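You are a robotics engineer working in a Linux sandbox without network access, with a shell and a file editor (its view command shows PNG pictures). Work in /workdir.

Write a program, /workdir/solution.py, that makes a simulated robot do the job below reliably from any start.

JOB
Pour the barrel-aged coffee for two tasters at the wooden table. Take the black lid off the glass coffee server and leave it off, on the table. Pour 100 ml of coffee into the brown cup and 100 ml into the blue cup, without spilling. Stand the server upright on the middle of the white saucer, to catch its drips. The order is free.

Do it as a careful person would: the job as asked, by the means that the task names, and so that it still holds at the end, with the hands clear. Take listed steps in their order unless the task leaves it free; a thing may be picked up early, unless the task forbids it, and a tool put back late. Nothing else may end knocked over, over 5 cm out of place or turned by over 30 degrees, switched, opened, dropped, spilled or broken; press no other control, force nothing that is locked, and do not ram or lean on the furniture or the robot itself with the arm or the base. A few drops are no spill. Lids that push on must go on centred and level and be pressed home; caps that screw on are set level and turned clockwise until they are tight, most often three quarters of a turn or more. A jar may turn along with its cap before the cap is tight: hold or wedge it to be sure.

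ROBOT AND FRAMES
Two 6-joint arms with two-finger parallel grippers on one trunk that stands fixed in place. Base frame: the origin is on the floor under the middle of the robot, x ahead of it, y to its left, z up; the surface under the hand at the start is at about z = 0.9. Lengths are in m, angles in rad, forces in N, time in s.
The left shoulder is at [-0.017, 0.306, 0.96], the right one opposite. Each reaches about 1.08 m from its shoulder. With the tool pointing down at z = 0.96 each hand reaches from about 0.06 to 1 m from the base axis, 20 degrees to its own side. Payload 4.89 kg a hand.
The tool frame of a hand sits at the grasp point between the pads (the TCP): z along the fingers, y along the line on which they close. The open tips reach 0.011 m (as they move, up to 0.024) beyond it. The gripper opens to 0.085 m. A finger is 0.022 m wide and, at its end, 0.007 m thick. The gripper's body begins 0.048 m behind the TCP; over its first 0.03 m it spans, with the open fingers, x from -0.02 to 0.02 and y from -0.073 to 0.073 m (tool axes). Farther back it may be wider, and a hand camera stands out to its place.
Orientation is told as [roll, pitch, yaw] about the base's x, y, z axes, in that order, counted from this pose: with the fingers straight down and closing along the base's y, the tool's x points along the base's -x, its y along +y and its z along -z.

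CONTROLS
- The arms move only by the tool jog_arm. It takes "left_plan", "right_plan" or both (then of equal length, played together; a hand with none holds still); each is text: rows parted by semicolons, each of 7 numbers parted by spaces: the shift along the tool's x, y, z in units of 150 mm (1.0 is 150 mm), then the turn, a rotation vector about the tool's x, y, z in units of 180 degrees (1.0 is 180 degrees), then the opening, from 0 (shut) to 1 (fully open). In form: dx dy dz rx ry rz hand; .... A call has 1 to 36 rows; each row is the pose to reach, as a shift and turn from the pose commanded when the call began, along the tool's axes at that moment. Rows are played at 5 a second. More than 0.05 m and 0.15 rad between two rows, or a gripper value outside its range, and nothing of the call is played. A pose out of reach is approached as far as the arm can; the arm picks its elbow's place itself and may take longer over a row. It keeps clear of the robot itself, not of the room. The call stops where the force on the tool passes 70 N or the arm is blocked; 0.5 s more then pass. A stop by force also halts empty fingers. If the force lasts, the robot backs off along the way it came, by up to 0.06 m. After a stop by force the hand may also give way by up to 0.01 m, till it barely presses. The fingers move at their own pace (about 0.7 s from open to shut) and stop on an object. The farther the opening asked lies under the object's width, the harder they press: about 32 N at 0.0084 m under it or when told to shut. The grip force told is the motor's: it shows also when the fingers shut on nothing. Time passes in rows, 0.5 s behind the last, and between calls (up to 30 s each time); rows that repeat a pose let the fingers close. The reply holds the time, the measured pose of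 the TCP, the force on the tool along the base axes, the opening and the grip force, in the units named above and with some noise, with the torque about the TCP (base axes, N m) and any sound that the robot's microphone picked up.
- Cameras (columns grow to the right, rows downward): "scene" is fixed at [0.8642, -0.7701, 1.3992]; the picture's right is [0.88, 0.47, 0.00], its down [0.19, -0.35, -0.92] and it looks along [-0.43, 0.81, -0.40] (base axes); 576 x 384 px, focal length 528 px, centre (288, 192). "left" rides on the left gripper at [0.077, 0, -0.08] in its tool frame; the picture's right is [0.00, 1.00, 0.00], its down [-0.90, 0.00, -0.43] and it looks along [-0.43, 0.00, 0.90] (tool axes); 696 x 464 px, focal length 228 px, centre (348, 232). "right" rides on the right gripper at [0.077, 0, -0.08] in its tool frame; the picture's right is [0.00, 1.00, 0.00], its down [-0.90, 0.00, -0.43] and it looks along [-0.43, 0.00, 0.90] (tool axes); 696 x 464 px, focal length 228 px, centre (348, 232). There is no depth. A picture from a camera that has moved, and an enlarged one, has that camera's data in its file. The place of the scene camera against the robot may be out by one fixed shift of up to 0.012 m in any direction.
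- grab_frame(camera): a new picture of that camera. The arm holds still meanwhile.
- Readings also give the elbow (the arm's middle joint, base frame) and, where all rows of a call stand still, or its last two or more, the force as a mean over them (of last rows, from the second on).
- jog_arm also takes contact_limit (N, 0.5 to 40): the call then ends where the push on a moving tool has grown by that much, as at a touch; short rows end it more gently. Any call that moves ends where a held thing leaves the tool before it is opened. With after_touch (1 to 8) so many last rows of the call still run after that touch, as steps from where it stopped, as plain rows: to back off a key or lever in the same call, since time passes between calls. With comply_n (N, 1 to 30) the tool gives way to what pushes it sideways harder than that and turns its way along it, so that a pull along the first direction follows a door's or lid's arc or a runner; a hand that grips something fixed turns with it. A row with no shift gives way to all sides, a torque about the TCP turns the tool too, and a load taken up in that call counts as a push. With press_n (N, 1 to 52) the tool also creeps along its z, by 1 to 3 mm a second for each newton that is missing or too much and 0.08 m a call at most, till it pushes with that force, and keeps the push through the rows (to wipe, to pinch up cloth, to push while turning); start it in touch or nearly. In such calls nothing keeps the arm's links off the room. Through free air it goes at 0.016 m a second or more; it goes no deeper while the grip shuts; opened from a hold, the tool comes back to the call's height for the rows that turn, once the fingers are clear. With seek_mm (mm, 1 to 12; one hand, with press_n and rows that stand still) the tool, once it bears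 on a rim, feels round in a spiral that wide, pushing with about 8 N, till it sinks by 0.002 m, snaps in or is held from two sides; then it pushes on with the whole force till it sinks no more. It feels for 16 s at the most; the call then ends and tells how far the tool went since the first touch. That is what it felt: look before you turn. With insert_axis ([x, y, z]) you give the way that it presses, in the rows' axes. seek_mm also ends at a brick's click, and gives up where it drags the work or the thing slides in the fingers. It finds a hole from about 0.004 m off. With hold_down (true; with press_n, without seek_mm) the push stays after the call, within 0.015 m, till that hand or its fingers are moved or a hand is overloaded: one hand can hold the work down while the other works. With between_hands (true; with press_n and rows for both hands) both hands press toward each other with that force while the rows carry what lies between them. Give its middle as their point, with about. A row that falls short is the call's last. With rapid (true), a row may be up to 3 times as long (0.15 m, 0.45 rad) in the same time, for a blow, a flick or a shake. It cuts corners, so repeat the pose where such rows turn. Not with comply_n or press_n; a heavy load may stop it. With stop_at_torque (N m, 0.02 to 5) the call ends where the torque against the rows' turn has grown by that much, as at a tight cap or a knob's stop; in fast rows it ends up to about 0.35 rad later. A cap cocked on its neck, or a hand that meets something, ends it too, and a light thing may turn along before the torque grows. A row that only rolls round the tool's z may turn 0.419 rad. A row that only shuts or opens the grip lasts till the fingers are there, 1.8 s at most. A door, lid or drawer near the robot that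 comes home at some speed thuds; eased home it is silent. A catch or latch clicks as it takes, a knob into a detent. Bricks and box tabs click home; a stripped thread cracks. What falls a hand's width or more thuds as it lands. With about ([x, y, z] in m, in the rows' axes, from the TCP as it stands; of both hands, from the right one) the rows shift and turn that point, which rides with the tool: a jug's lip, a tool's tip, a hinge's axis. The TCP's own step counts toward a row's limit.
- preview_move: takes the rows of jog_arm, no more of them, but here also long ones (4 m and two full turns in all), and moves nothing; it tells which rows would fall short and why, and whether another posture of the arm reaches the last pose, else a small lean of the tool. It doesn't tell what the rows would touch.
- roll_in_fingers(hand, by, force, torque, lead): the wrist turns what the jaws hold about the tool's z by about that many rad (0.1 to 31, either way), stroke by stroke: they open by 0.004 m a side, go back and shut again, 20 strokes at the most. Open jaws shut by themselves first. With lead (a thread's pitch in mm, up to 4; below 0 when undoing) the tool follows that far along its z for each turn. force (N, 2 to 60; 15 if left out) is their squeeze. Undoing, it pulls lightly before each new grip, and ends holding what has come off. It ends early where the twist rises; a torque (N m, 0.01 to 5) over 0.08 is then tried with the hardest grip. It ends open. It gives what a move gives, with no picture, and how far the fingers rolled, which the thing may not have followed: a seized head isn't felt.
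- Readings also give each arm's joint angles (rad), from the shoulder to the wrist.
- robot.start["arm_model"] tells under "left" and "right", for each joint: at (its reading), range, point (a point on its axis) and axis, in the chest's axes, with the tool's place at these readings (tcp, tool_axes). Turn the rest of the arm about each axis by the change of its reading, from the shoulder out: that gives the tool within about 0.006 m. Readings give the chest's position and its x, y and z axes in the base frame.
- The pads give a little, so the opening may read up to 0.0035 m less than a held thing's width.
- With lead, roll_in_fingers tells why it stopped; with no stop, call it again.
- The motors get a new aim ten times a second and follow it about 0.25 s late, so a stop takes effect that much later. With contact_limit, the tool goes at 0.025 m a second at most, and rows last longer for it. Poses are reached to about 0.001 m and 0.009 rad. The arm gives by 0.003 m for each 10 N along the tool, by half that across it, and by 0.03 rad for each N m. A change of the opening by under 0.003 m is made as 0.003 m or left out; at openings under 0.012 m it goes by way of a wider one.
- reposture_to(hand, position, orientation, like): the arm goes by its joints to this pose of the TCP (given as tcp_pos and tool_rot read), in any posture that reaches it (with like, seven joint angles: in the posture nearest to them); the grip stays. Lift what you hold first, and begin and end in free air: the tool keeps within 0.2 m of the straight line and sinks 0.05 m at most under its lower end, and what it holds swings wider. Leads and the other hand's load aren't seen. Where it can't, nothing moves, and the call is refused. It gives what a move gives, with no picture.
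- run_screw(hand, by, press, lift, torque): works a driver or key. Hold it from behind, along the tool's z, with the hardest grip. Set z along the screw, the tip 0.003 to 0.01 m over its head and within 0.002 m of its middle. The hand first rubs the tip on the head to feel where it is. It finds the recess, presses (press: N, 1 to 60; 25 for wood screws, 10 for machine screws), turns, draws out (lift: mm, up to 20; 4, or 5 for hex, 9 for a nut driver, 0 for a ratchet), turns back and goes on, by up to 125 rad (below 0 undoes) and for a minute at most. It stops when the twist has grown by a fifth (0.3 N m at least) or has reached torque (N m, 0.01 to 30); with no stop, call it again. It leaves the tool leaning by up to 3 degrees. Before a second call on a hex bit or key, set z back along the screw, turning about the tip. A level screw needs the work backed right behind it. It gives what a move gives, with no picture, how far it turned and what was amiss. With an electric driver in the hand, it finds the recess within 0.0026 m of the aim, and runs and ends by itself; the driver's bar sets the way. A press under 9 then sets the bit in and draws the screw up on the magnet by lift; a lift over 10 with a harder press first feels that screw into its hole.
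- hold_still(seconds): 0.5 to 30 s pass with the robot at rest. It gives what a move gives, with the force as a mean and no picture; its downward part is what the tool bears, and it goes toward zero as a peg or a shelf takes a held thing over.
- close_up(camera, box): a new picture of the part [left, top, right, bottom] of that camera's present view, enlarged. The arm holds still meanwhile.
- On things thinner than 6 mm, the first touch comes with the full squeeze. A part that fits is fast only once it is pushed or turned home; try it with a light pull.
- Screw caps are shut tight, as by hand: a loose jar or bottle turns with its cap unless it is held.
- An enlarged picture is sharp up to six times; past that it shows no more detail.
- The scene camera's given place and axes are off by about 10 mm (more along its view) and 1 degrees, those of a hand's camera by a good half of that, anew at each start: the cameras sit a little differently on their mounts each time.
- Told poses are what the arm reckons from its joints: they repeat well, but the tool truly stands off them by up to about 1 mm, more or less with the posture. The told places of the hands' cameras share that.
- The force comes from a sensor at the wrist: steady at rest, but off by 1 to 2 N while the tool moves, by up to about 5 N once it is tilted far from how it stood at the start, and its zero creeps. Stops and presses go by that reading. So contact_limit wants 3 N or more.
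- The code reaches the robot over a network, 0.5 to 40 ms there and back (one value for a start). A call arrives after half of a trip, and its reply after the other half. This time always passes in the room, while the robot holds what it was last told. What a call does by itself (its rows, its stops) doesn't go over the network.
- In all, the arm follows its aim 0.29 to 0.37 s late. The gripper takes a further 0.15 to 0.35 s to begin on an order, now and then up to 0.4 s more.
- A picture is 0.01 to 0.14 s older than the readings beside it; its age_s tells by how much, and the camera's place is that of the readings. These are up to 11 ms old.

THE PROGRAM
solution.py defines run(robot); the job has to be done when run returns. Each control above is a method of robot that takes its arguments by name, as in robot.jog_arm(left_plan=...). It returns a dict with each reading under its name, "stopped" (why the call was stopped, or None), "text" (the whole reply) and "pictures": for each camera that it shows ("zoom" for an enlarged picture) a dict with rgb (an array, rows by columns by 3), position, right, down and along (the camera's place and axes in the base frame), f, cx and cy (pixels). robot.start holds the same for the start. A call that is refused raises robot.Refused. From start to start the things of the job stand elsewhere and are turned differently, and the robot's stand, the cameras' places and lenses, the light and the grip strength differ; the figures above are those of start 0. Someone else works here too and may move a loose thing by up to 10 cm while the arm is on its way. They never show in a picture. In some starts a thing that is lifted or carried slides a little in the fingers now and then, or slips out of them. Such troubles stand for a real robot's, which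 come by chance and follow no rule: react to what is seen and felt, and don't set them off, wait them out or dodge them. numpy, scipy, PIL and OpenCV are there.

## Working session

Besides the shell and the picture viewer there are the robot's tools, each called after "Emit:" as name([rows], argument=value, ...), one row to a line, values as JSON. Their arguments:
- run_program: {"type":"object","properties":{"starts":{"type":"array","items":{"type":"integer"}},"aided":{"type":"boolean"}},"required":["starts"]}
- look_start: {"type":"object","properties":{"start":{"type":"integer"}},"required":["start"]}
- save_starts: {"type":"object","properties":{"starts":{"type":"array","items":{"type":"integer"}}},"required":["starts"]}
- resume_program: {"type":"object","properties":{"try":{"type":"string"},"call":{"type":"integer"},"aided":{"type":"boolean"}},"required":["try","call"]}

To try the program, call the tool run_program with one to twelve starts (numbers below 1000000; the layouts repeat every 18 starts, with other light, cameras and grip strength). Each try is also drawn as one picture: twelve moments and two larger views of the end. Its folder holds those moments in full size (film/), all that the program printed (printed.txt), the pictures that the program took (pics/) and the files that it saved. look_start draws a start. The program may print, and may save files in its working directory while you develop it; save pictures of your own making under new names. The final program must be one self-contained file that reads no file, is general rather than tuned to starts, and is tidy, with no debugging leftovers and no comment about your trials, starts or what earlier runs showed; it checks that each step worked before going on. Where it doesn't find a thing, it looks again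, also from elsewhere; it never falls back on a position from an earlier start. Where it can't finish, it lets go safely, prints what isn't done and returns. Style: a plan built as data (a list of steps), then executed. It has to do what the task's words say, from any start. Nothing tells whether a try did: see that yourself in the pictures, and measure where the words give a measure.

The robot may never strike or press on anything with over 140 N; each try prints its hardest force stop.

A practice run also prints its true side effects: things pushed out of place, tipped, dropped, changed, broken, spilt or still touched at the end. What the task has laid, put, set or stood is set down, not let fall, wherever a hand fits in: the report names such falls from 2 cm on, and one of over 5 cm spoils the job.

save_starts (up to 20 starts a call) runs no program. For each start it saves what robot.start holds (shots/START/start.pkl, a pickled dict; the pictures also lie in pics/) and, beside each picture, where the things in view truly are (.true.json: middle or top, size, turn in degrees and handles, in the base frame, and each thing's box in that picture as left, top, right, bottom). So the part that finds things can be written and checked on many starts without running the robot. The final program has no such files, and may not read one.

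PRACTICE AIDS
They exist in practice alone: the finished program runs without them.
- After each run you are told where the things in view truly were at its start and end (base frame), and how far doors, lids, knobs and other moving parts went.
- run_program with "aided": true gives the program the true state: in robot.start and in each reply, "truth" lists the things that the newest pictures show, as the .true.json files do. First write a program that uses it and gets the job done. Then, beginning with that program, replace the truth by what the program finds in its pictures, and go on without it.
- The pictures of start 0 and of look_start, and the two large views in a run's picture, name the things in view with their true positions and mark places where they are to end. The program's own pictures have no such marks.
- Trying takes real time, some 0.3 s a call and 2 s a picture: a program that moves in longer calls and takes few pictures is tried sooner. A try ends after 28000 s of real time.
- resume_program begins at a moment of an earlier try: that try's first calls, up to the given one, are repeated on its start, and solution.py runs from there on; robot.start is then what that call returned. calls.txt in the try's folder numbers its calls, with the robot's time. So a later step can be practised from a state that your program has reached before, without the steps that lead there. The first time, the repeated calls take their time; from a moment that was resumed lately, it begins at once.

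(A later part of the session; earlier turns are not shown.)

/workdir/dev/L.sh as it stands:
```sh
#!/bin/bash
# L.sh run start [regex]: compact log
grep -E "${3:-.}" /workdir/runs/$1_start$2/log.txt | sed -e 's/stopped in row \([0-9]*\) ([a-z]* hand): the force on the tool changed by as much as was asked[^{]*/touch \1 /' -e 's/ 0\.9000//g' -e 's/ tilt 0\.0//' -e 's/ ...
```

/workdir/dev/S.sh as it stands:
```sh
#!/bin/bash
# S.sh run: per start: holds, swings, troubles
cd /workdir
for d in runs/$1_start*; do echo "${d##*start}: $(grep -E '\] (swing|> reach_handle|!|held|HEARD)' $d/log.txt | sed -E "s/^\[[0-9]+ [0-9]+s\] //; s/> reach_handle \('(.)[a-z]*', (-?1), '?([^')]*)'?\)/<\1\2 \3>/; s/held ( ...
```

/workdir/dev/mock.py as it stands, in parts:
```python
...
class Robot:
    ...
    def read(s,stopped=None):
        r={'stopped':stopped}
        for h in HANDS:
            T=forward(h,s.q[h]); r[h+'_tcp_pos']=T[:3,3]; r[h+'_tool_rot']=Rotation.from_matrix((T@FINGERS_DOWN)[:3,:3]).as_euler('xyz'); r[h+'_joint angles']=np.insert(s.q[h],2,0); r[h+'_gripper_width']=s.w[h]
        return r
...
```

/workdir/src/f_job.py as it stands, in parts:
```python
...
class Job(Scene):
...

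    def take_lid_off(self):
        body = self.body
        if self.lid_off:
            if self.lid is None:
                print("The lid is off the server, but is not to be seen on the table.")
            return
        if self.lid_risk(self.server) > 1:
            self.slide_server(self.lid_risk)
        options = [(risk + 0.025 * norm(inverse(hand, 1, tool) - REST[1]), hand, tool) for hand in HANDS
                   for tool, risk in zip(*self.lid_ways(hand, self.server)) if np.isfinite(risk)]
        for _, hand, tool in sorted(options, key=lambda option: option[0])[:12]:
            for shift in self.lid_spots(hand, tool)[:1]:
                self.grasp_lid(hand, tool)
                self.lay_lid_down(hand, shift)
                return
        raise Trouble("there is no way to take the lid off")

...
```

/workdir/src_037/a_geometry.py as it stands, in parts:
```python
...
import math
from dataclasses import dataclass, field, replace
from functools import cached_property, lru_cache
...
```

```bash
cd /workdir && python3 - <<'E'
import re
p='src/a_geometry.py'; s=open(p).read(); s=s.replace('from dataclasses import dataclass, field, replace','from dataclasses import dataclass, replace'); open(p,'w').write(s)
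p='src/f_job.py'; s=open(p).read(); a='''    def take_lid_off(self):
        body = self.body
'''
assert a in s
s=s.replace(a,'''    def take_lid_off(self):
'''); open(p,'w').write(s)
E
grep -n 'field' dev/debug.py dev/mock.py | head; ./build.sh && python3 dev/lint.py; ./build.sh d
```

```text
1595 solution.py
unused def run
1689 solution.py
```

Emit:
run_program(starts=[134,135,136,137,138,139,140,141,142,143,144,145], aided=true)

```text
start 134: the program ran to its end; ended at 392 s after 227 calls; force stops 0; side effects: none; picture: runs/046_start134/film.png
truly, at the start (base frame, m): coffee server middle [0.6, -0.295, 0.96], turned 65.0 degrees; coffee cup middle [0.294, 0.101, 0.929], turned 159.0 degrees; coffee cup middle [0.542, 0.154, 0.929], turned -172.0 degrees; saucer middle [0.984, -0.04, 0.91], turned 75.0 degrees; server lid middle [0.605, -0.285, 1.017], turned 65.0 degrees; coffee bag middle [0.508, 0.289, 0.992], turned 71.0 degrees
truly, at the end (base frame, m): coffee server middle [0.991, -0.05, 0.971], turned 115.0 degrees; coffee cup middle [0.294, 0.101, 0.929], turned 160.0 degrees; coffee cup middle [0.542, 0.154, 0.929], turned -172.0 degrees; saucer middle [0.984, -0.04, 0.91], turned 76.0 degrees; coffee bag middle [0.508, 0.289, 0.992], turned 71.0 degrees
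truly, parts that move: kitchen scale tare button slides from 0 (shut) to 2 (open) mm: -0 at the start, -0 to -0 on the way, -0 at the end
A cup holds 99 ml.
A cup holds 99 ml.
Done.

start 135: the program ran to its end; ended at 680 s after 386 calls; force stops 0; side effects: none; picture: runs/046_start135/film.png
truly, at the start (base frame, m): coffee server middle [0.531, -0.04, 0.96], turned -137.0 degrees; coffee cup middle [0.295, -0.042, 0.929], turned -40.0 degrees; coffee cup middle [0.571, 0.166, 0.929], turned -99.0 degrees; saucer middle [0.8, -0.018, 0.91], turned 95.0 degrees; server lid middle [0.523, -0.048, 1.017], turned -137.0 degrees; coffee bag middle [0.422, 0.331, 0.992], turned 71.0 degrees
truly, at the end (base frame, m): coffee server middle [0.79, -0.01, 0.971], turned -41.0 degrees; coffee cup middle [0.295, -0.042, 0.929], turned -40.0 degrees; coffee cup middle [0.571, 0.166, 0.929], turned -99.0 degrees; saucer middle [0.8, -0.018, 0.91], turned 95.0 degrees; coffee bag middle [0.422, 0.331, 0.992], turned 71.0 degrees
truly, parts that move: kitchen scale tare button slides from 0 (shut) to 2 (open) mm: -0 at the start, -0 to -0 on the way, -0 at the end
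solution.py:1625: RuntimeWarning: invalid value encountered in arccos
  def _desc(f): return '%.4f %.4f %.4f az %.1f tilt %.1f' % (*f[:3, 3], np.degrees(azimuth_of(f)), np.degrees(np.arccos(min(1, f[2, 2]))))
A cup holds 99 ml.
Could not pour 100 ml into the other cup: the server does not sit well in the hand.
Could not pour 100 ml into the other cup: the server is not to be seen.
A cup holds 100 ml.
Done.

start 136: the program ran to its end; ended at 360 s after 206 calls; force stops 0; side effects: none; picture: runs/046_start136/film.png
truly, at the start (base frame, m): coffee server middle [0.409, -0.12, 0.96], turned 131.0 degrees; coffee cup middle [0.404, 0.229, 0.929], turned -19.0 degrees; coffee cup middle [0.424, 0.067, 0.929], turned -178.0 degrees; saucer middle [0.941, 0.073, 0.91], turned -58.0 degrees; server lid middle [0.402, -0.112, 1.017], turned 131.0 degrees; coffee bag middle [0.549, 0.381, 0.992], turned 71.0 degrees
truly, at the end (base frame, m): coffee server middle [0.93, 0.076, 0.971], turned -12.0 degrees; coffee cup middle [0.404, 0.229, 0.929], turned -19.0 degrees; coffee cup middle [0.424, 0.067, 0.929], turned -178.0 degrees; saucer middle [0.941, 0.073, 0.91], turned -58.0 degrees; coffee bag middle [0.549, 0.381, 0.992], turned 71.0 degrees; server lid middle [0.303, -0.241, 0.911], turned 131.0 degrees
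truly, parts that move: kitchen scale tare button slides from 0 (shut) to 2 (open) mm: -0 at the start, -0 to -0 on the way, -0 at the end
A cup holds 99 ml.
A cup holds 100 ml.
Done.

start 137: the program ran to its end; ended at 591 s after 344 calls; force stops 0; side effects: none; picture: runs/046_start137/film.png
truly, at the start (base frame, m): coffee server middle [0.907, 0.151, 0.96], turned 152.0 degrees; coffee cup middle [1.002, -0.045, 0.929], turned -35.0 degrees; coffee cup middle [1.03, -0.216, 0.929], turned 11.0 degrees; saucer middle [0.397, 0.02, 0.91], turned 76.0 degrees; kitchen scale tare button middle [0.474, 0.175, 0.919], slid to -0.0 (shut 0.0, open 0.002); kitchen scale middle [0.56, 0.23, 0.909], turned -90.0 degrees
truly, at the end (base frame, m): coffee server middle [0.405, 0.028, 0.971], turned -139.0 degrees; coffee cup middle [1.002, -0.045, 0.929], turned -35.0 degrees; coffee cup middle [1.03, -0.216, 0.929], turned 11.0 degrees; saucer middle [0.397, 0.02, 0.91], turned 76.0 degrees; kitchen scale tare button middle [0.474, 0.175, 0.919], slid to -0.0 (shut 0.0, open 0.002); kitchen scale middle [0.56, 0.23, 0.909], turned -90.0 degrees
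truly, parts that move: kitchen scale tare button slides from 0 (shut) to 2 (open) mm: -0 at the start, -0 to -0 on the way, -0 at the end
Could not pour 100 ml into one cup: there is no room to pour.
A cup holds 99 ml.
A cup holds 101 ml.
Done.

start 138: the program ran to its end; ended at 362 s after 208 calls; force stops 0; side effects: none; picture: runs/046_start138/film.png
truly, at the start (base frame, m): coffee server middle [0.52, -0.073, 0.96], turned 132.0 degrees; coffee cup middle [0.308, 0.008, 0.929], turned -172.0 degrees; coffee cup middle [0.688, 0.127, 0.929], turned 90.0 degrees; saucer middle [0.857, -0.049, 0.91], turned -1.0 degrees; coffee bag middle [0.508, 0.217, 0.992], turned 71.0 degrees; server lid middle [0.513, -0.065, 1.017], turned 133.0 degrees
truly, at the end (base frame, m): coffee server middle [0.86, -0.06, 0.971], turned 124.0 degrees; coffee cup middle [0.308, 0.008, 0.929], turned -172.0 degrees; coffee cup middle [0.688, 0.127, 0.929], turned 90.0 degrees; saucer middle [0.857, -0.05, 0.91], turned -4.0 degrees; coffee bag middle [0.508, 0.217, 0.992], turned 71.0 degrees
truly, parts that move: kitchen scale tare button slides from 0 (shut) to 2 (open) mm: -0 at the start, -0 to -0 on the way, -0 at the end
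A cup holds 101 ml.
A cup holds 98 ml.
Done.

start 139: the program ran to its end; ended at 513 s after 318 calls; force stops 0; side effects: none; picture: runs/046_start139/film.png
truly, at the start (base frame, m): coffee server middle [0.571, -0.244, 0.96], turned 169.0 degrees; coffee cup middle [0.292, 0.061, 0.929], turned -154.0 degrees; coffee cup middle [0.64, 0.115, 0.929], turned 128.0 degrees; saucer middle [1.059, 0.11, 0.91], turned 64.0 degrees; server lid middle [0.56, -0.242, 1.017], turned 170.0 degrees; coffee bag middle [0.542, 0.331, 0.992], turned 71.0 degrees
truly, at the end (base frame, m): coffee server middle [1.05, 0.106, 0.971], turned 37.0 degrees; coffee cup middle [0.292, 0.061, 0.929], turned -154.0 degrees; coffee cup middle [0.64, 0.115, 0.929], turned 128.0 degrees; saucer middle [1.059, 0.11, 0.91], turned 63.0 degrees; server lid middle [0.399, -0.242, 0.911], turned 170.0 degrees; coffee bag middle [0.542, 0.331, 0.992], turned 71.0 degrees
truly, parts that move: kitchen scale tare button slides from 0 (shut) to 2 (open) mm: -0 at the start, -0 to -0 on the way, -0 at the end
A cup holds 99 ml.
A cup holds 99 ml.
Done.

start 140: the program ran to its end; ended at 576 s after 360 calls; force stops 0; side effects: none; picture: runs/046_start140/film.png
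truly, at the start (base frame, m): coffee server middle [0.87, 0.207, 0.96], turned 117.0 degrees; coffee cup middle [0.977, -0.024, 0.929], turned -43.0 degrees; coffee cup middle [0.754, 0.029, 0.929], turned -171.0 degrees; saucer middle [0.282, -0.075, 0.91], turned -90.0 degrees; kitchen scale middle [0.56, 0.23, 0.909], turned -90.0 degrees; kitchen scale tare button middle [0.474, 0.175, 0.919], slid to -0.0 (shut 0.0, open 0.002); server lid middle [0.865, 0.217, 1.017], turned 117.0 degrees; teaspoon middle [0.57, -0.23, 0.907], turned -6.0 degrees
truly, at the end (base frame, m): coffee server middle [0.268, -0.079, 0.971], turned 11.0 degrees; coffee cup middle [0.977, -0.024, 0.929], turned -43.0 degrees; coffee cup middle [0.754, 0.029, 0.929], turned -171.0 degrees; saucer middle [0.282, -0.075, 0.91], turned -91.0 degrees
truly, parts that move: kitchen scale tare button slides from 0 (shut) to 2 (open) mm: -0 at the start, -0 to -0 on the way, -0 at the end
A cup holds 103 ml.
A cup holds 101 ml.
Done.

start 141: the program ran to its end; ended at 357 s after 217 calls; force stops 0; side effects: none; picture: runs/046_start141/film.png
truly, at the start (base frame, m): coffee server middle [0.427, -0.207, 0.96], turned 19.0 degrees; coffee cup middle [0.447, -0.024, 0.929], turned 47.0 degrees; coffee cup middle [0.37, 0.139, 0.929], turned -177.0 degrees; saucer middle [0.773, 0.0, 0.91], turned 33.0 degrees; server lid middle [0.437, -0.203, 1.017], turned 19.0 degrees; coffee bag middle [0.508, 0.196, 0.992], turned 71.0 degrees
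truly, at the end (base frame, m): coffee server middle [0.776, -0.011, 0.971], turned 93.0 degrees; coffee cup middle [0.447, -0.024, 0.929], turned 47.0 degrees; coffee cup middle [0.37, 0.139, 0.929], turned -177.0 degrees; saucer middle [0.773, 0.0, 0.91], turned 34.0 degrees; server lid middle [0.506, -0.35, 0.911], turned 19.0 degrees
truly, parts that move: kitchen scale tare button slides from 0 (shut) to 2 (open) mm: -0 at the start, -0 to -0 on the way, -0 at the end
A cup holds 103 ml.
A cup holds 100 ml.
Done.

start 142: the program ran to its end; ended at 435 s after 261 calls; force stops 0; side effects: none; picture: runs/046_start142/film.png
truly, at the start (base frame, m): coffee server middle [0.457, -0.208, 0.96], turned -77.0 degrees; coffee cup middle [0.4, 0.188, 0.929], turned -161.0 degrees; coffee cup middle [0.657, 0.043, 0.929], turned 112.0 degrees; saucer middle [0.963, 0.058, 0.91], turned 47.0 degrees; server lid middle [0.459, -0.219, 1.017], turned -77.0 degrees; coffee bag middle [0.559, 0.331, 0.992], turned 71.0 degrees; kitchen scale middle [0.84, -0.23, 0.909], turned 90.0 degrees
truly, at the end (base frame, m): coffee server middle [0.966, 0.067, 0.971], turned -102.0 degrees; coffee cup middle [0.4, 0.188, 0.929], turned -161.0 degrees; coffee cup middle [0.657, 0.043, 0.929], turned 112.0 degrees; saucer middle [0.963, 0.058, 0.91], turned 47.0 degrees; server lid middle [0.306, -0.17, 0.911], turned -77.0 degrees; coffee bag middle [0.559, 0.331, 0.992], turned 71.0 degrees
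truly, parts that move: kitchen scale tare button slides from 0 (shut) to 2 (open) mm: -0 at the start, -0 to -0 on the way, -0 at the end
A cup holds 98 ml.
A cup holds 98 ml.
Done.

start 143: the program ran to its end; ended at 553 s after 307 calls; force stops 0; side effects: none; picture: runs/046_start143/film.png
truly, at the start (base frame, m): coffee server middle [0.442, -0.155, 0.96], turned -13.0 degrees; coffee cup middle [0.279, 0.354, 0.929], turned -116.0 degrees; coffee cup middle [0.567, 0.155, 0.929], turned -154.0 degrees; saucer middle [0.965, 0.057, 0.91], turned -44.0 degrees; server lid middle [0.453, -0.158, 1.017], turned -13.0 degrees; coffee bag middle [0.508, 0.367, 0.992], turned 71.0 degrees; teaspoon middle [0.83, 0.23, 0.907], turned 174.0 degrees
truly, at the end (base frame, m): coffee server middle [0.966, 0.067, 0.971], turned -90.0 degrees; coffee cup middle [0.279, 0.354, 0.929], turned -116.0 degrees; coffee cup middle [0.567, 0.155, 0.929], turned -154.0 degrees; saucer middle [0.965, 0.057, 0.91], turned -43.0 degrees; coffee bag middle [0.508, 0.367, 0.992], turned 71.0 degrees
truly, parts that move: kitchen scale tare button slides from 0 (shut) to 2 (open) mm: -0 at the start, -0 to -0 on the way, -0 at the end
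A cup holds 99 ml.
A cup holds 98 ml.
Could not stand the server on the middle of the saucer: the server does not sit well in the hand.
Done.

start 144: the program ran to its end; ended at 563 s after 303 calls; force stops 0; side effects: none; picture: runs/046_start144/film.png
truly, at the start (base frame, m): coffee server middle [0.525, -0.283, 0.96], turned 171.0 degrees; coffee cup middle [0.336, -0.238, 0.929], turned 143.0 degrees; coffee cup middle [0.36, 0.107, 0.929], turned -69.0 degrees; saucer middle [0.718, 0.096, 0.91], turned -116.0 degrees; server lid middle [0.514, -0.282, 1.017], turned 171.0 degrees; coffee bag middle [0.508, 0.242, 0.992], turned 71.0 degrees
truly, at the end (base frame, m): coffee server middle [0.713, 0.106, 0.971], turned -51.0 degrees; coffee cup middle [0.336, -0.238, 0.929], turned 143.0 degrees; coffee cup middle [0.36, 0.107, 0.929], turned -69.0 degrees; saucer middle [0.718, 0.096, 0.91], turned -116.0 degrees; coffee bag middle [0.508, 0.242, 0.992], turned 71.0 degrees
truly, parts that move: kitchen scale tare button slides from 0 (shut) to 2 (open) mm: -0 at the start, -0 to -0 on the way, -0 at the end
A cup holds 100 ml.
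Could not pour 100 ml into the other cup: the server does not sit well in the hand.
A cup holds 99 ml.
Done.

start 145: the program ran to its end; ended at 367 s after 221 calls; force stops 0; side effects: none; picture: runs/046_start145/film.png
truly, at the start (base frame, m): coffee server middle [0.764, 0.206, 0.96], turned 105.0 degrees; coffee cup middle [0.981, 0.033, 0.929], turned 128.0 degrees; coffee cup middle [0.695, -0.121, 0.929], turned -81.0 degrees; saucer middle [0.366, -0.048, 0.91], turned 10.0 degrees; teaspoon middle [0.57, -0.23, 0.907], turned -6.0 degrees; kitchen scale tare button middle [0.474, 0.175, 0.919], slid to -0.0 (shut 0.0, open 0.002); kitchen scale middle [0.56, 0.23, 0.909], turned -90.0 degrees
truly, at the end (base frame, m): coffee server middle [0.369, -0.059, 0.971], turned 105.0 degrees; coffee cup middle [0.981, 0.033, 0.929], turned 128.0 degrees; coffee cup middle [0.695, -0.121, 0.929], turned -81.0 degrees; saucer middle [0.366, -0.048, 0.91], turned 9.0 degrees; kitchen scale tare button middle [0.474, 0.175, 0.919], slid to -0.0 (shut 0.0, open 0.002); kitchen scale middle [0.56, 0.23, 0.909], turned -90.0 degrees
truly, parts that move: kitchen scale tare button slides from 0 (shut) to 2 (open) mm: -0 at the start, -0 to -0 on the way, -0 at the end
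A cup holds 102 ml.
A cup holds 100 ml.
Done.
```

```bash
cd /workdir && W=700 dev/S.sh 046; W=220 dev/L.sh 046 135 '.' | sed -n 1,140p
```

```text
134: HEARD pop <r-1 +1/p8/s6> r0.40 T0 s6.6; r0.43 T0 s6.2; r0.47 T0 s7.1; r0.40 T0 s6.5; r0.40 T0 s6.5; r0.45 T1 s7.4; 
135: HEARD pop <r1 +1/p16/s6> r0.36 T0 s7.0; r0.36 T0 s6.8; <r-1 -1/p16/s6> r0.31 T1 s4.6; r0.32 T2 s5.9; r0.32 T1 s9.4; r0.37 T5 s13.4; r0.36 T5 s13.4; r0.38 T5 s13.6; ! identify: the server is not to be seen <r-1 -1/p16/s0> r0.31 T1 s2.6; r0.35 T4 s2.7; r0.38 T5 s7.3; r0.46 T7 s9.6; 
136: HEARD pop <r1 -1/p23/s6> r0.32 T1 s7.0; r0.29 T0 s6.8; r0.30 T0 s6.7; r0.33 T1 s7.2; r0.32 T0 s7.7; r0.33 T0 s8.8; 
137: HEARD pop <l1 None> <r-1 +1/p8/s0> r0.45 T0 s1.0; r0.40 T2 s4.6; <r1 +1/p16/s18> r0.44 T0 s2.9; r0.50 T6 s7.7; r0.50 T6 s8.1; r0.48 T6 s8.2; r0.48 T6 s8.2; r0.49 T6 s8.9; r0.41 T9 s10.0; <r1 +1/p16/s12> r0.42 T0 s2.2; r0.48 T3 s5.7; r0.46 T3 s4.3; r0.35 T3 s4.4; 
138: HEARD pop <r-1 +1/p16/s6> r0.37 T1 s5.1; r0.35 T2 s6.3; r0.38 T1 s8.4; r0.40 T1 s10.1; r0.40 T1 s9.7; r0.41 T1 s10.0; 
139: HEARD pop <l1 -1/p23/s12> l0.43 T1 s2.0; l0.43 T3 s4.5; <r-1 +1/p16/s6> r0.29 T0 s7.6; r0.30 T0 s5.3; r0.31 T0 s5.0; r0.31 T0 s4.3; r0.32 T2 s7.1; r0.35 T4 s9.3; <l-1 +1/p0/s18> l0.55 T0 s0.7; l0.46 T3 s2.5; 
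140: HEARD pop <l-1 +1/p23/s6> l0.28 T0 s5.9; l0.29 T0 s5.9; <r-1 +1/p16/s6> r0.33 T0 s6.4; r0.32 T0 s6.8; <r-1 +1/p8/s6> r0.32 T1 s4.1; r0.33 T1 s4.3; r0.32 T1 s4.6; r0.32 T1 s4.4; r0.36 T1 s4.7; r0.36 T0 s4.1; <l-1 +1/p16/s6> l0.28 T0 s7.5; l0.27 T1 s8.0; 
141: HEARD pop <l-1 +1/p16/s0> l0.35 T0 s2.6; l0.34 T1 s3.6; l0.34 T0 s3.6; l0.30 T0 s3.5; l0.32 T1 s3.9; l0.36 T3 s5.4; 
142: HEARD pop <r-1 -1/p16/s6> r0.31 T1 s4.1; r0.36 T1 s6.4; r0.37 T2 s6.6; r0.26 T3 s7.0; <l-1 -1/p16/s6> l0.29 T1 s3.7; l0.36 T1 s4.5; l0.35 T1 s4.1; l0.32 T1 s4.0; 
143: HEARD pop <l1 +1/p23/s12> l0.45 T7 s8.1; l0.43 T7 s9.2; l0.46 T7 s9.4; l0.43 T9 s10.2; l0.45 T12 s14.8; l0.44 T12 s14.9; l0.51 T14 s20.0; <l-1 -1/p16/s6> l0.42 T1 s3.8; l0.33 T2 s2.1; 
144: HEARD pop <l-1 -1/p16/s6> l0.35 T6 s8.9; l0.32 T5 s8.5; l0.17 T3 sinf; l0.15 T3 sinf; l0.38 T3 s14.9; <r-1 -1/p16/s6> r0.35 T3 s2.9; r0.42 T5 s4.2; r0.42 T4 s4.0; r0.41 T5 s4.5; 
145: HEARD pop <r-1 +1/p8/s6> r0.46 T1 s2.3; r0.44 T1 s2.2; r0.45 T1 s2.1; r0.44 T1 s2.3; r0.46 T0 s1.1; r0.47 T0 s2.4; 
[38 54s] > identify
[38 54s] mounts 3 {'left': array([-0.008, 5.039, 4.128, -7.189, -5.671, 2.507]), 'right': array([-3. , 5.007, 8.904, -7.675, -1.363, -6.174])}
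[38 54s] stands right 10 0.5227 -0.0480 az 42.9 share 0.69 moved [-5.3 -2. 0. ] [ 0. 0. 42.9] T(0.5227 -0.0477 az 43 tilt 0)
[38 54s] > grasp_lid right 0.5227 -0.0480 1.0355 az -160.0 tilt nan
[41 71s] fit lid 1 0.5250 -0.0479 1.0060 az 42.9 share 0.86 moved [ 1.79 -1.5 0. ] [0. 0. 0.] T(0.5230 -0.0480 1.0060 az 43 tilt 0)
[45 74s] STOP touch 5 {'right': ([0.5255, -0.048, 1.0352], [0.7, 0.9, 0.9], 0.0643)}
[48 77s] HEARD pop
[48 77s] grip right 0 -> 0.0456 [0.5253, -0.048, 1.0394] [-0.5, 0.3, 2.2]
[48 77s] > lay_lid_down right
[52 84s] STOP touch 6 {'right': ([0.5954, -0.1938, 0.9331], [-0.3, 0.3, 0.3], 0.0456)}
[53 86s] grip right 0.064 -> 0.0643 [0.5954, -0.1938, 0.9331] [-0.5, 0.0, 0.1]
[56 88s] search lid [([0.596, -0.194], 0.82)]
[56 88s] fit lid 1 0.5952 -0.1953 az 0.0 share 0.90 moved [-0.802 -1.329 0. ] [0. 0. 0.] T(0.5930 -0.1950 az 43 tilt 0)
[56 88s] > pick_up_server
[56 88s] > reach_handle ('right', 1, '+1/p16/s6')
[59 123s] stands right 1 0.5245 -0.0481 az 43.1 share 0.42 moved [ 1.2 -1.3 0. ] [0. 0. 0.2] T(0.5227 -0.0487 az 43 tilt 0)
[62 125s] stands right 1 0.5240 -0.0482 az 43.1 share 0.75 moved [-0.4 0.3 0. ] [0. 0. 0.] T(0.5227 -0.0487 az 43 tilt 0)
[65 129s] grip right 0.021 -> 0.0216 [0.6278, -0.0529, 1.0016] [-1.3, -1.1, 0.7]
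[68 135s] grip right 0 -> 0.0108 [0.5909, -0.0091, 0.9846] [-0.6, -1.2, 0.6]
[69 137s] grip right 0.0145 -> 0.0144 [0.5909, -0.0091, 0.9846] [-0.7, -0.5, 0.2]
[72 140s] grip right 0 -> 0.0103 [0.5847, -0.0018, 0.9824] [-0.2, 0.0, 0.5]
[78 149s] held right 1 0.5245 -0.0433 0.9261 az 36.1 tilt 1.6 share 0.36 moved [2.9 3.1 1.3] [-1.1 -1.2 -6.8] T(0.5192 -0.0431 0.9240 az 39 tilt 0)
[78 149s] swing 7.0 lean [-1.1 -1.3] total [ 1.3 -4.2 3. 0. 0. -6.8]
[80 152s] > carry 0.5400 -0.3300 0.9900 az 80.0
[83 156s] held right 1 0.5446 -0.3289 0.9896 az 80.7 tilt 2.2 share 0.36 moved [ 0. -2.6 0.7] [-0.5 -0.5 0.4] T(0.5398 -0.3312 0.9870 az 84 tilt 0)
[83 156s] swing 6.8 lean [-1.5 -1.8] total [ 0.5 -5.5 4.3 0. 0. -6.4]
[83 156s] > lower 0.5400 -0.3300 az 80.0
[87 162s] STOP touch 8 {'right': ([0.5552, -0.2557, 0.981], [-0.9, 0.5, -3.7], 0.0108)}
[87 162s] > let_go ('right', 1, None)
[88 164s] grip right 0.0145 -> 0.0149 [0.5552, -0.2557, 0.981] [-0.6, 0.2, 0.6]
[91 167s] grip right 0.021 -> 0.0208 [0.5647, -0.2562, 0.9835] [-0.5, 0.7, 0.8]
[94 172s] grip right 0.085 -> 0.0848 [0.6229, -0.2622, 0.9983] [-1.1, 0.0, 0.2]
[95 172s] stands right 1 0.5367 -0.3308 az 82.1 share 0.73 moved [-1.4 3.1 0. ] [0. 0. 2.1] T(0.5354 -0.3312 az 82 tilt 0)
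[99 177s] > pick_up_server
[99 177s] > reach_handle ('right', -1, '-1/p16/s6')
[105 189s] stands right 1 0.5406 -0.3324 az 83.1 share 0.45 moved [-1.1 -4. 0. ] [0. 0. 1.] T(0.5354 -0.3312 az 82 tilt 0)
[108 191s] stands right 1 0.5413 -0.3312 az 83.1 share 0.55 moved [ 1.3 -0.6 0. ] [ 0. 0. -0.] T(0.5354 -0.3312 az 82 tilt 0)
[111 195s] grip right 0.021 -> 0.0211 [0.4763, -0.25, 1.0016] [-1.2, -2.1, 0.2]
[114 201s] grip right 0 -> 0.0108 [0.5329, -0.2539, 0.9846] [-1.7, -1.1, 0.3]
[115 203s] grip right 0.0145 -> 0.0139 [0.5329, -0.2539, 0.9846] [-1.2, -1.0, -0.4]
[118 206s] grip right 0 -> 0.0103 [0.5437, -0.255, 0.9812] [-0.6, -2.4, 0.3]
[124 215s] held right 1 0.5444 -0.3298 0.9271 az 87.2 tilt 2.2 share 0.31 moved [ 2.2 -2.6 2.9] [ 0.7 -1.9 4.1] T(0.5440 -0.3323 0.9220 az 85 tilt 1)
[124 215s] swing 4.6 lean [ 0.6 -1.9] total [-0.5 1.9 5.4 0. -0. 4.1]
[126 217s] > carry 0.2508 -0.0051 0.9910 az 140.0
[128 225s] > watch cup 0.3060 -0.0513 az 0.0
[131 230s] fit cup 1 0.3056 -0.0497 az 0.0 share 0.88 moved [-0.344 1.65 0. ] [0. 0. 0.] T(0.3050 -0.0504 az 140 tilt 0) T(0.5690 0.1532 az 81 tilt 0)
[132 230s] held right 1 0.2498 -0.0058 0.9860 az 140.9 tilt 3.3 share 0.32 moved [-2.7 -0.4 -1.9] [ 1.7 -0.1 0.9] T(0.2493 -0.0067 0.9820 az 137 tilt 2)
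[132 230s] swing 5.9 lean [ 2.3 -2. ] total [-3.3 0.4 3.5 0. -0. 5. ]
[133 230s] ml 0.0 tilt 0.26 [2] w 0.0108 off [array([-5., -1., -5.])]
[136 236s] ml 0.0 tilt 41.54 [42] w 0.0103 off [array([-5., 0., -1.])]
[139 239s] ml 0.0 tilt 45.21 [46] w 0.0103 off [array([-5., -0., -1.])]
[142 242s] ml 0.0 tilt 48.39 [49] w 0.0103 off [array([-5., 1., -1.])]
[145 246s] ml 0.0 tilt 52.19 [53] w 0.0103 off [array([-6., 1., 0.])]
[148 249s] ml 0.0 tilt 55.74 [56] w 0.0103 off [array([-6., 1., 1.])]
[151 252s] ml 0.0 tilt 59.19 [60] w 0.0103 off [array([-6., 0., 1.])]
[154 256s] ml 0.0 tilt 62.51 [63] w 0.0103 off [array([-5., -0., 1.])]
[157 259s] ml 22.6 tilt 66.03 [66] w 0.0103 off [array([-6., 1., 1.])]
[159 264s] ml 26.7 tilt 66.03 [66] w 0.0103 off [array([-6., 1., 1.])]
[162 268s] ml 70.2 tilt 69.83 [70] w 0.0103 off [array([-5., -0., 1.])]
[164 273s] ml 66.0 tilt 69.83 [70] w 0.0103 off [array([-5., -0., 1.])]
[167 276s] ml 92.8 tilt 71.72 [72] w 0.0103 off [array([-5., 0., 1.])]
[169 281s] ml 87.0 tilt 71.72 [72] w 0.0103 off [array([-5., 0., 1.])]
[172 284s] ml 102.0 tilt 72.65 [73] w 0.0103 off [array([-5., -0., 2.])]
[174 289s] ml 94.3 tilt 72.65 [73] w 0.0103 off [array([-5., -0., 2.])]
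[177 292s] ml 107.0 tilt 73.15 [73] w 0.0103 off [array([-5., 1., 1.])]
[179 297s] ml 99.2 tilt 73.15 [73] w 0.0103 off [array([-5., 1., 1.])]
[182 302s] held right 1 0.2459 -0.0050 0.9904 az 143.2 tilt 4.4 share 0.32 moved [-0.6 1.2 1.7] [1.6 0.1 3.3] T(0.2467 -0.0043 0.9860 az 140 tilt 1)
[182 302s] swing 9.4 lean [ 3.8 -2.1] total [-3.7 3.8 5.1 0. -0. 8.3]
[182 302s] > carry 0.5016 0.1776 0.9910 az 160.0
[188 314s] > watch cup 0.5692 0.1529 az 0.0
[191 319s] fit cup 1 0.5694 0.1530 az 0.0 share 1.00 moved [0.12 0.032 0. ] [0. 0. 0.] T(0.3050 -0.0504 az 140 tilt 0) T(0.5690 0.1532 az 81 tilt 0)
[192 319s] held right 1 0.4978 0.1755 0.9892 az 163.9 tilt 5.4 share 0.37 moved [ 0.6 -2.9 0.1] [1.5 1.6 3.9] T(0.4988 0.1807 0.9800 az 163 tilt 5)
[192 319s] swing 13.4 lean [ 5.2 -0.8] total [-0.6 4.3 3.2 0. -0. 12.2]
[193 319s] held right 1 0.4979 0.1754 0.9891 az 163.9 tilt 5.4 share 0.36 moved [-0.1 0.1 -0. ] [ 0. 0. -0.] T(0.4988 0.1807 0.9800 az 163 tilt 5)
[193 319s] swing 13.4 lean [ 5.2 -0.8] total [-0.7 4.3 3.1 0. -0. 12.2]
[193 319s] > carry 0.3000 0.2300 0.9900 az 180.0
[200 360s] held right 1 0.2989 0.2214 0.9890 az -179.7 tilt 5.2 share 0.38 moved [-0. 0.8 -0.3] [0. 0. 0.3] T(0.2993 0.2268 0.9800 az 179 tilt 5)
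[200 360s] swing 13.6 lean [ 5.2 -0.8] total [-0.6 5.4 2.9 -0. -0. 12.5]
[200 360s] > lower 0.3000 0.2300 az 180.0
[204 365s] STOP touch 9 {'right': ([0.2229, 0.2288, 0.981], [-0.9, -2.1, -2.1], 0.0103)}
[204 365s] > let_go ('right', -1, None)
[205 367s] grip right 0.0145 -> 0.0149 [0.2228, 0.2288, 0.981] [-1.1, -1.8, 0.6]
[208 371s] grip right 0.021 -> 0.0208 [0.2203, 0.2182, 0.9833] [-0.4, -2.0, 0.2]
[211 376s] grip right 0.085 -> 0.0852 [0.2102, 0.1611, 0.9932] [-0.8, -2.1, 0.5]
[212 376s] stands right 1 0.3022 0.2336 az 178.5 share 0.56 moved [-2.2 -3.6 0. ] [ 0. 0. -1.5] T(0.3003 0.2306 az 178 tilt 0)
[253 440s] > identify
[253 440s] ! identify: the server is not to be seen
[287 499s] > identify
[287 499s] stands right 10 0.2975 0.2302 az 179.2 share 0.73 moved [4.6 3.5 0. ] [0. 0. 0.7] T(0.3003 0.2306 az 178 tilt 0)
[287 499s] stands right 10 0.2976 0.2302 az 179.3 share 0.73 moved [1.6 0.2 0. ] [ 0. 0. 179.3] T(0.3003 0.2306 az 178 tilt 0)
[287 499s] > pick_up_server
[287 499s] > reach_handle ('right', -1, '-1/p16/s0')
[293 539s] stands right 1 0.3026 0.2331 az 179.1 share 0.45 moved [-5. -2.9 0. ] [ 0. 0. -0.2] T(0.3003 0.2306 az 178 tilt 0)
[296 541s] stands right 1 0.3016 0.2335 az 178.9 share 0.57 moved [ 0.9 -0.4 0. ] [ 0. 0. -0.2] T(0.3003 0.2306 az 178 tilt 0)
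[299 545s] grip right 0.021 -> 0.0211 [0.2273, 0.1604, 1.0009] [-0.9, -1.7, 0.8]
[302 551s] grip right 0 -> 0.0108 [0.2253, 0.2174, 0.9851] [-0.6, -1.9, 0.8]
[303 553s] grip right 0.0145 -> 0.0139 [0.2253, 0.2174, 0.9851] [-1.1, -2.0, 0.6]
[306 557s] grip right 0 -> 0.0103 [0.2253, 0.2283, 0.9822] [-1.6, -1.7, 1.2]
[312 563s] held right 1 0.3048 0.2309 0.9251 az -179.9 tilt 2.6 share 0.31 moved [-3. 2.7 0.9] [2.3 0.4 1. ] T(0.3023 0.2316 0.9230 az 178 tilt 1)
[312 563s] swing 2.6 lean [2.3 0.3] total [-2.5 1. 0.4 0. 0. 1. ]
[314 566s] > carry 0.5015 0.1777 1.0160 az 160.0
[316 571s] > watch cup 0.5691 0.1531 az 0.0
[319 577s] fit cup 1 0.5693 0.1522 az 0.0 share 1.00 moved [ 0.191 -0.896 0. ] [0. 0. 0.] T(0.3050 -0.0504 az 140 tilt 0) T(0.5690 0.1532 az 81 tilt 0)
[320 577s] held right 1 0.4984 0.1739 1.0164 az 158.4 tilt 2.8 share 0.35 moved [1.8 1.3 0.4] [ 0.3 0.2 -1.6] T(0.4985 0.1768 1.0100 az 158 tilt 4)
[320 577s] swing 2.7 lean [2.6 0.6] total [-0.5 -0.2 0.4 -0. 0. -0.5]
[321 577s] ml 0.0 tilt 0.22 [4] w 0.0108 off [array([-1., -1., -3.])]
[324 585s] ml 0.0 tilt 70.39 [70] w 0.0103 off [array([-1., 2., -0.])]
[327 588s] ml 0.0 tilt 73.85 [73] w 0.0103 off [array([-1., 2., -1.])]
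[330 591s] ml 29.8 tilt 77.34 [77] w 0.0103 off [array([-1., 2., -0.])]
[332 596s] ml 35.0 tilt 77.34 [77] w 0.0103 off [array([-1., 2., -0.])]
[335 600s] ml 71.2 tilt 80.82 [80] w 0.0103 off [array([-1., 2., 0.])]
[337 605s] ml 64.6 tilt 80.82 [80] w 0.0103 off [array([-1., 2., 0.])]
[340 608s] ml 94.3 tilt 83.64 [83] w 0.0103 off [array([-1., 2., -0.])]
[342 613s] ml 88.0 tilt 83.64 [83] w 0.0103 off [array([-1., 2., -0.])]
[345 616s] ml 102.5 tilt 84.73 [84] w 0.0103 off [array([-1., 1., -0.])]
[347 621s] ml 95.9 tilt 84.73 [84] w 0.0103 off [array([-1., 1., -0.])]
[350 624s] ml 107.0 tilt 85.26 [85] w 0.0103 off [array([-1., 2., 0.])]
[352 629s] ml 100.3 tilt 85.26 [85] w 0.0103 off [array([-1., 2., 0.])]
[355 635s] held right 1 0.5015 0.1726 1.0178 az 165.5 tilt 5.7 share 0.38 moved [-0. -0.1 1.1] [ 2.8 -0.3 5.5] T(0.5019 0.1789 1.0090 az 164 tilt 5)
[355 635s] swing 7.3 lean [ 5.4 -0. ] total [-0.7 3. 2.1 -0. 0. 4.9]
[355 635s] > carry 0.8008 -0.0172 1.0000 az 140.0
[361 646s] > watch saucer 0.8008 -0.0172 az 0.0
[364 652s] fit saucer 1 0.7995 -0.0176 az 0.0 share 0.88 moved [-1.303 -0.357 0. ] [0. 0. 0.] T(0.8000 -0.0180 az -85 tilt 0)
[365 652s] held right 1 0.7975 -0.0221 1.0004 az 141.4 tilt 6.6 share 0.46 moved [ 0.1 -1.4 -0.8] [ 1.8 -0.2 1.5] T(0.7997 -0.0173 0.9910 az 140 tilt 7)
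[365 652s] swing 9.6 lean [ 7.2 -0.4] total [-0.9 1.1 1.4 0. -0. 6.3]
[365 652s] > lower 0.7995 -0.0176 0.9100 az 140.0
[369 657s] STOP touch 9 {'right': ([0.7367, 0.0279, 0.9933], [-0.4, -2.8, -1.9], 0.0103)}
[369 657s] > let_go ('right', -1, None)
[370 659s] grip right 0.0145 -> 0.0149 [0.7366, 0.0279, 0.9933] [-1.2, -1.5, 0.2]
[373 662s] grip right 0.021 -> 0.0208 [0.729, 0.0203, 0.9948] [-0.7, -1.1, 0.9]
[376 667s] grip right 0.085 -> 0.0852 [0.6887, -0.0222, 1.004] [-1.0, -1.7, 0.2]
[377 667s] stands right 1 0.8008 -0.0177 0.9131 az 139.4 tilt 0.3 share 0.81 moved [-1.1 -0.8 3.1] [ 0.1 -0.3 -0.6] T(0.7985 -0.0174 0.9100 az 139 tilt 1)
[378 667s] fit saucer 1 0.7995 -0.0175 az 0.0 share 0.81 moved [-0.073 0.082 0. ] [0. 0. 0.] T(0.8000 -0.0180 az -85 tilt 0)
```

View /workdir/runs/046_start135/film.png

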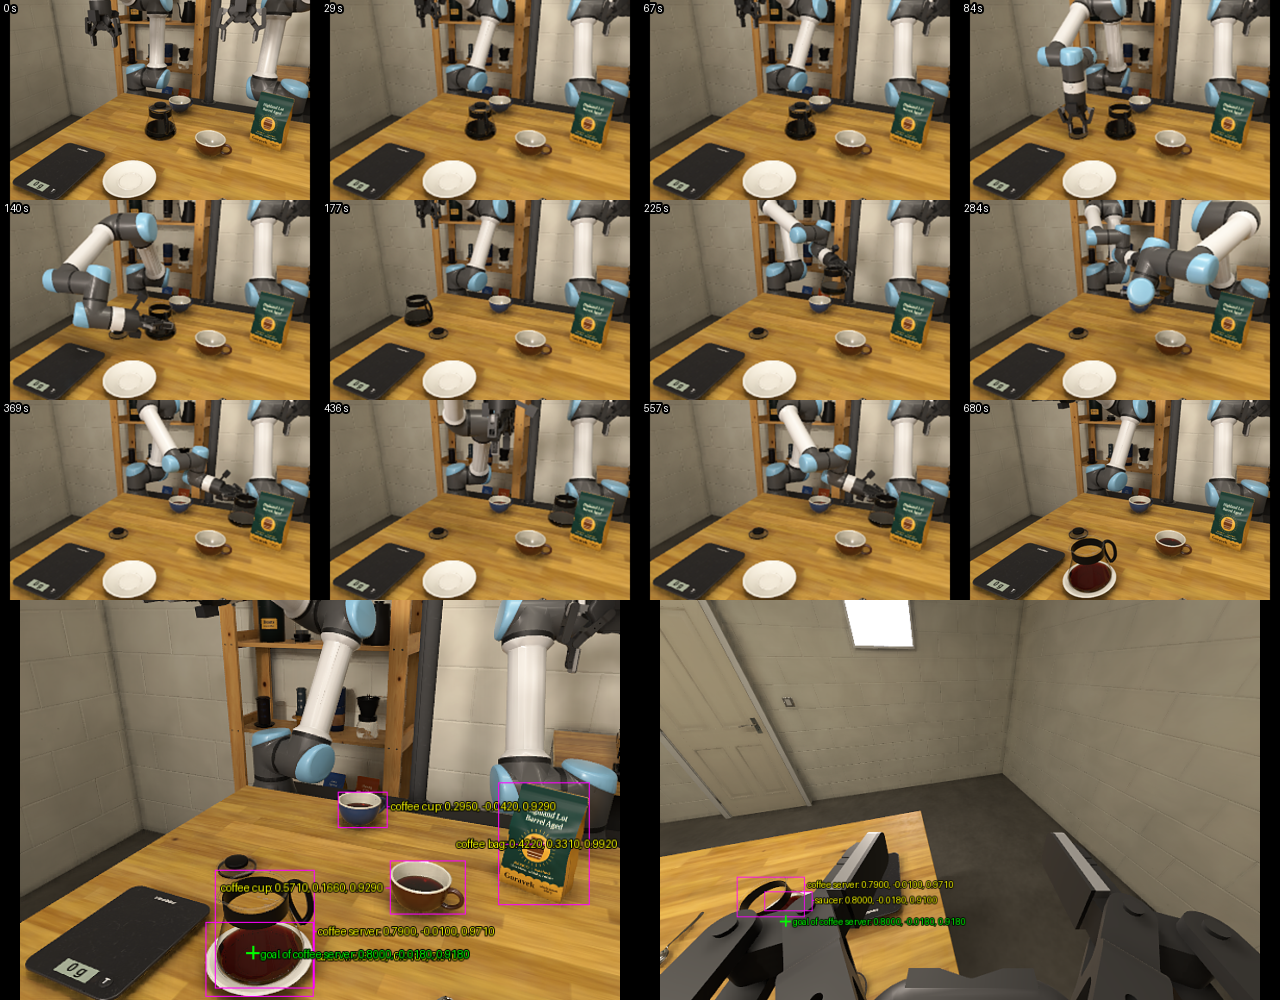

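```bash
cd /workdir && ls runs/046_start135 runs/046_start135/pics | head -120 | tr '\n' ' '; cat dev/debug.py | head -100; ls dev
```

```text
runs/046_start135: calls.txt film film.png log.txt pics printed.txt solution.py survey1.pkl survey2.pkl survey3.pkl v041_lid.pkl v056_lid.pkl v056_searchlid.pkl v059_server.pkl v062_server.pkl v078_server.pkl v083_server.pkl v095_server.pkl v105_server.pkl v108_server.pkl v124_server.pkl v131_cup.pkl v132_server.pkl v133_level.pkl v136_level.pkl v139_level.pkl v142_level.pkl v145_level.pkl v148_level.pkl v151_level.pkl v154_level.pkl v157_level.pkl v159_level.pkl v162_level.pkl v164_level.pkl v167_level.pkl v169_level.pkl v172_level.pkl v174_level.pkl v177_level.pkl v179_level.pkl v182_server.pkl v191_cup.pkl v192_server.pkl v193_server.pkl v200_server.pkl v212_server.pkl v293_server.pkl v296_server.pkl v312_server.pkl v319_cup.pkl v320_server.pkl v321_level.pkl v324_level.pkl v327_level.pkl v330_level.pkl v332_level.pkl v335_level.pkl v337_level.pkl v340_level.pkl v342_level.pkl v345_level.pkl v347_level.pkl v350_level.pkl v352_level.pkl v355_server.pkl v364_saucer.pkl v365_server.pkl v377_server.pkl v378_saucer.pkl  runs/046_start135/pics: 000_left.json 000_left.png 000_right.json 000_right.png 000_scene.json 000_scene.png 008_left.json 008_left.png 011_left.json 011_left.png 015_left.json 015_left.png 019_left.json 019_left.png 022_left.json 022_left.png 028_right.json 028_right.png 032_right.json 032_right.png 035_right.json 035_right.png 039_right.json 039_right.png 042_right.json 042_right.png 049_right.json 049_right.png 067_right.json 067_right.png 071_right.json 071_right.png 075_right.json 075_right.png 094_right.json 094_right.png 099_right.json 099_right.png 113_right.json 113_right.png 125_right.json 125_right.png 128_right.json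 128_right.png 146_right.json 146_right.png 154_left.json 

# ================= DEBUG (dev only) =================
import pickle as _pk, time as _tm
from PIL import Image as _Im
np.set_printoptions(precision=3, suppress=True, linewidth=200)
_LOG = open('log.txt', 'w'); _S = {'n': 0, 'calls': 0, 'truth': None}
def _log(*a): print('[%d %.0fs]' % (_S['calls'], _S.get('t', 0)), *a, file=_LOG, flush=True)
_call = Body.call
def _call2(self, control, **k):
    _S['calls'] += 1
    if control == 'preview_move':
        r = _call(self, control, **k)
        if 'short' in r['text']: _log('PREVIEW', r['text'][:200], [(h, self.joints(h)) for h in HANDS if h + '_plan' in k])
        return r
    r = _call(self, control, **k); _S['t'] = r.get('time', _S.get('t', 0))
    if r.get('truth') is not None and control in ('grab_frame', 'close_up'): _S['truth'] = r['truth']
    if r.get('stopped'): _log('STOP', r['stopped'][:100], {h: (r.get(h + '_tcp_pos'), r.get(h + '_contact_force'), r.get(h + '_gripper_width')) for h in HANDS if h + '_plan' in k})
    if control == 'jog_arm' and ('short' in r['text'] or 'reach' in r['text']) and not r.get('stopped'): _log('TEXT', r['text'][:330].replace('\n', ' | '), [(h, self.joints(h)) for h in HANDS if h + '_plan' in k])
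    if r.get('heard'): _log('HEARD', r['heard'])
    if control in ('grab_frame', 'close_up'):
        _S['pic'] = r['pictures']['zoom' if control == 'close_up' else k['camera']]
    return r
Body.call = _call2
_vi = View.__init__
def _vi2(self, *a, **k): _vi(self, *a, **k); self.no = _S['calls']; self.pic = a[1]; self.truth = _S['truth']
View.__init__ = _vi2
def _dump(tag, view, **k):
    _pk.dump(dict(camera=view.camera, pic=view.pic, mounts=dict(view.mounts), opening=view.opening, wood=view.wood_colour, truth=view.truth, **k), open('v%03d_%s.pkl' % (view.no, tag), 'wb'))
def _desc(f): return '%.4f %.4f %.4f az %.1f tilt %.1f' % (*f[:3, 3], np.degrees(azimuth_of(f)), np.degrees(np.arccos(min(1, f[2, 2]))))
def _tr(view, kind):
    out = []
    for t in view.truth or []:
        if t['name'].endswith(kind.split()[-1]):
            a = rad(t.get('yaw') or 0); c = np.array(t['centre'][:2]) + {'cup': 0.013, 'saucer': 0, 'lid': 0}.get(kind, 0.0113) * heading(a)[:2]
            out.append('T(%.4f %.4f %.4f az %.0f tilt %s)' % (*c, t.get('foot_top_z', [0])[0], np.degrees(wrap(a + np.pi)), t.get('tilt')))
    return ' '.join(out)
_fo = fit_outline
def fit_outline(views, kind, frame, *a, **k):
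    f, share = _fo(views, kind, frame, *a, **k)
    if not _S.get('quiet') and (len(views) == 1 or kind == 'server' and share > 0.3):
        _log('fit', kind, len(views), _desc(f), 'share %.2f' % share, 'moved', offset(frame, f)[:3] * 1000, np.degrees(offset(frame, f)[3:]).round(1), _tr(views[-1], kind))
        if len(views) == 1: _dump(kind.replace(' ', ''), views[0], kind=kind, before=frame, after=f)
    return f, share
_cal = calibrate
def calibrate(views, things, mounts):
    _S['quiet'] = True; _cal(views, things, mounts); _S['quiet'] = False
    _log('mounts', len(things), {h: m * 1000 for h, m in mounts.items()})
_ci = coffee_in
def coffee_in(view, cup, obs):
    _S['quiet'] = True; _dump('level', view, cup=cup, obs=obs, tilt=_S.get('tilt'))
    try: v = _ci(view, cup, obs)
    finally: _S['quiet'] = False
    j = _S['job']; _log('ml %.1f' % v, 'tilt %.2f' % np.degrees(np.arccos(min(1, j.held_server()[2, 2]))) if j.hold else '', [t.get('tilt') for t in view.truth or [] if t['name'] == 'coffee server'], 'w', j.hold and j.body.width(j.hold.hand), 'off', [((np.array(t['centre']) - apply(j.held_server(), np.array([[0.0113, 0, 0.06]]))[0]) * 1000).round() for t in view.truth or [] if t['name'] == 'coffee server' and j.hold])
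    return v
def _wrap(cls, name):
    f = getattr(cls, name)
    def g(self, *a, **k):
        _S['job'] = self; t = _tm.process_time()
        _log('>', name, *[(x.hand, x.wrist, HOOKS_ID.get(id(x))) if isinstance(x, Hold) else _desc(x) if getattr(x, 'shape', 0) == (4, 4) else x for x in a if not callable(x) and not isinstance(x, (list, View, Space)) and getattr(x, 'shape', (4, 4)) == (4, 4)])
        if name == 'identify':
            _pk.dump([(v.camera, v.pic, v.truth, v.opening) for v in a[0]], open('survey%d.pkl' % self.surveys, 'wb'))
        try: return f(self, *a, **k)
        except Trouble as e: _log('! %s: %s' % (name, e)); raise
    setattr(cls, name, g)
def _hid(h):
    z = (np.linalg.inv(HOOKED @ turn(Y, -rad(10))) @ h.grip)[:3, 2]
    return '%+d/p%.0f/s%.0f' % (np.sign(z[1]), abs(np.degrees(np.arcsin(z[2]))), abs(np.degrees(np.arctan(z[0] / z[1]))))
HOOKS_ID = {id(h): _hid(h) for h in HOOKS}
def _outer(name, tag):
    f = globals()[name]
    def g(views, frame):
        _S['quiet'] = True; r, share = f(views, frame); _S['quiet'] = False
        v = views[-1] if isinstance(views, list) else views; n = len(views) if isinstance(views, list) else 1
        if n == 1 or share > 0.3: _log(tag, v.camera, n, _desc(r), 'share %.2f' % share, 'moved', (offset(frame, r)[:3] * 1000).round(1), np.degrees(offset(frame, r)[3:]).round(1), _tr(v, 'server'))
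        if n == 1: _dump('server', v, kind='server', before=frame, after=r)
        return r, share
    globals()[name] = g
_outer('fit_held', 'held'); _outer('fit_standing', 'stands')
for _n in 'identify watch'.split(): _wrap(Scene, _n)
for _n in 'grasp_lid lay_lid_down reach_handle let_go pick_up_server slide_server carry lower'.split(): _wrap(Job, _n)
_grip = Body.grip
def _grip2(self, hand, opening):
    w = _grip(self, hand, opening); _log('grip', hand, opening, '->', w, self.readings[hand + '_tcp_pos'], self.readings[hand + '_contact_force']); return w
Body.grip = _grip2
_search = search
def search(views, kind, *a, **k):
    r = _search(views, kind, *a, **k); len(views) > 5 or _log('search', kind, [(xy.round(3).tolist(), round(float(s), 2)) for xy, s in r])
    if len(views) == 1: _dump('search' + kind, views[0], kind=kind)
    return r
_sw = Job.swing
def _sw2(self, *v):
    r = _sw(self, *v); _log('swing %.1f' % np.degrees(r), 'lean', np.degrees(offset(np.eye(4), self.lean)[3:5]).round(1), 'total', (offset(HOOKED, np.linalg.inv(self.hook.grip @ np.linalg.inv(self.hold.grip)) @ HOOKED) * ([-1000] * 3 + [-57.3] * 3)).round(1)); return r
Job.swing = _sw2
L.sh
S.sh
base.py
cal.pkl
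core.py
debug.py
ed.py
f1.py
f2.py
f3.py
f4.py
fitmodel.py
h1.py
h10.py
h11.py
h12.py
h2.py
h3.py
h4.py
h5.py
h6.py
h7.py
h8.py
h9.py
layouts.pkl
layouts.py
lint.py
lv.py
m_l0.png
m_l1.png
m_r0.png
m_r1.png
m_sc0.png
m_sc1.png
mini.py
mock.py
mockall.sh
mont.py
o.png
p1.py
p10.py
p11.py
p12.py
p2.py
p3.py
p4.py
p5.py
p6.py
p7.py
p8.py
p9.py
probe.py
rect.py
ring.py
s1.py
show.py
src_v1
summ.py
survey1.py
t1.py
t2.py
v1.py
v2.py
v3.py
v4.py
v5.py
vol.py
wall.py
wall2.py
x1.py
x2.py
x3.py
x4.py
x5.py
y1.py
y2.py
y20.py
y21.py
y22.py
y3.py
y30.py
y31.py
y32.py
y33.py
y34.py
y4.py
```

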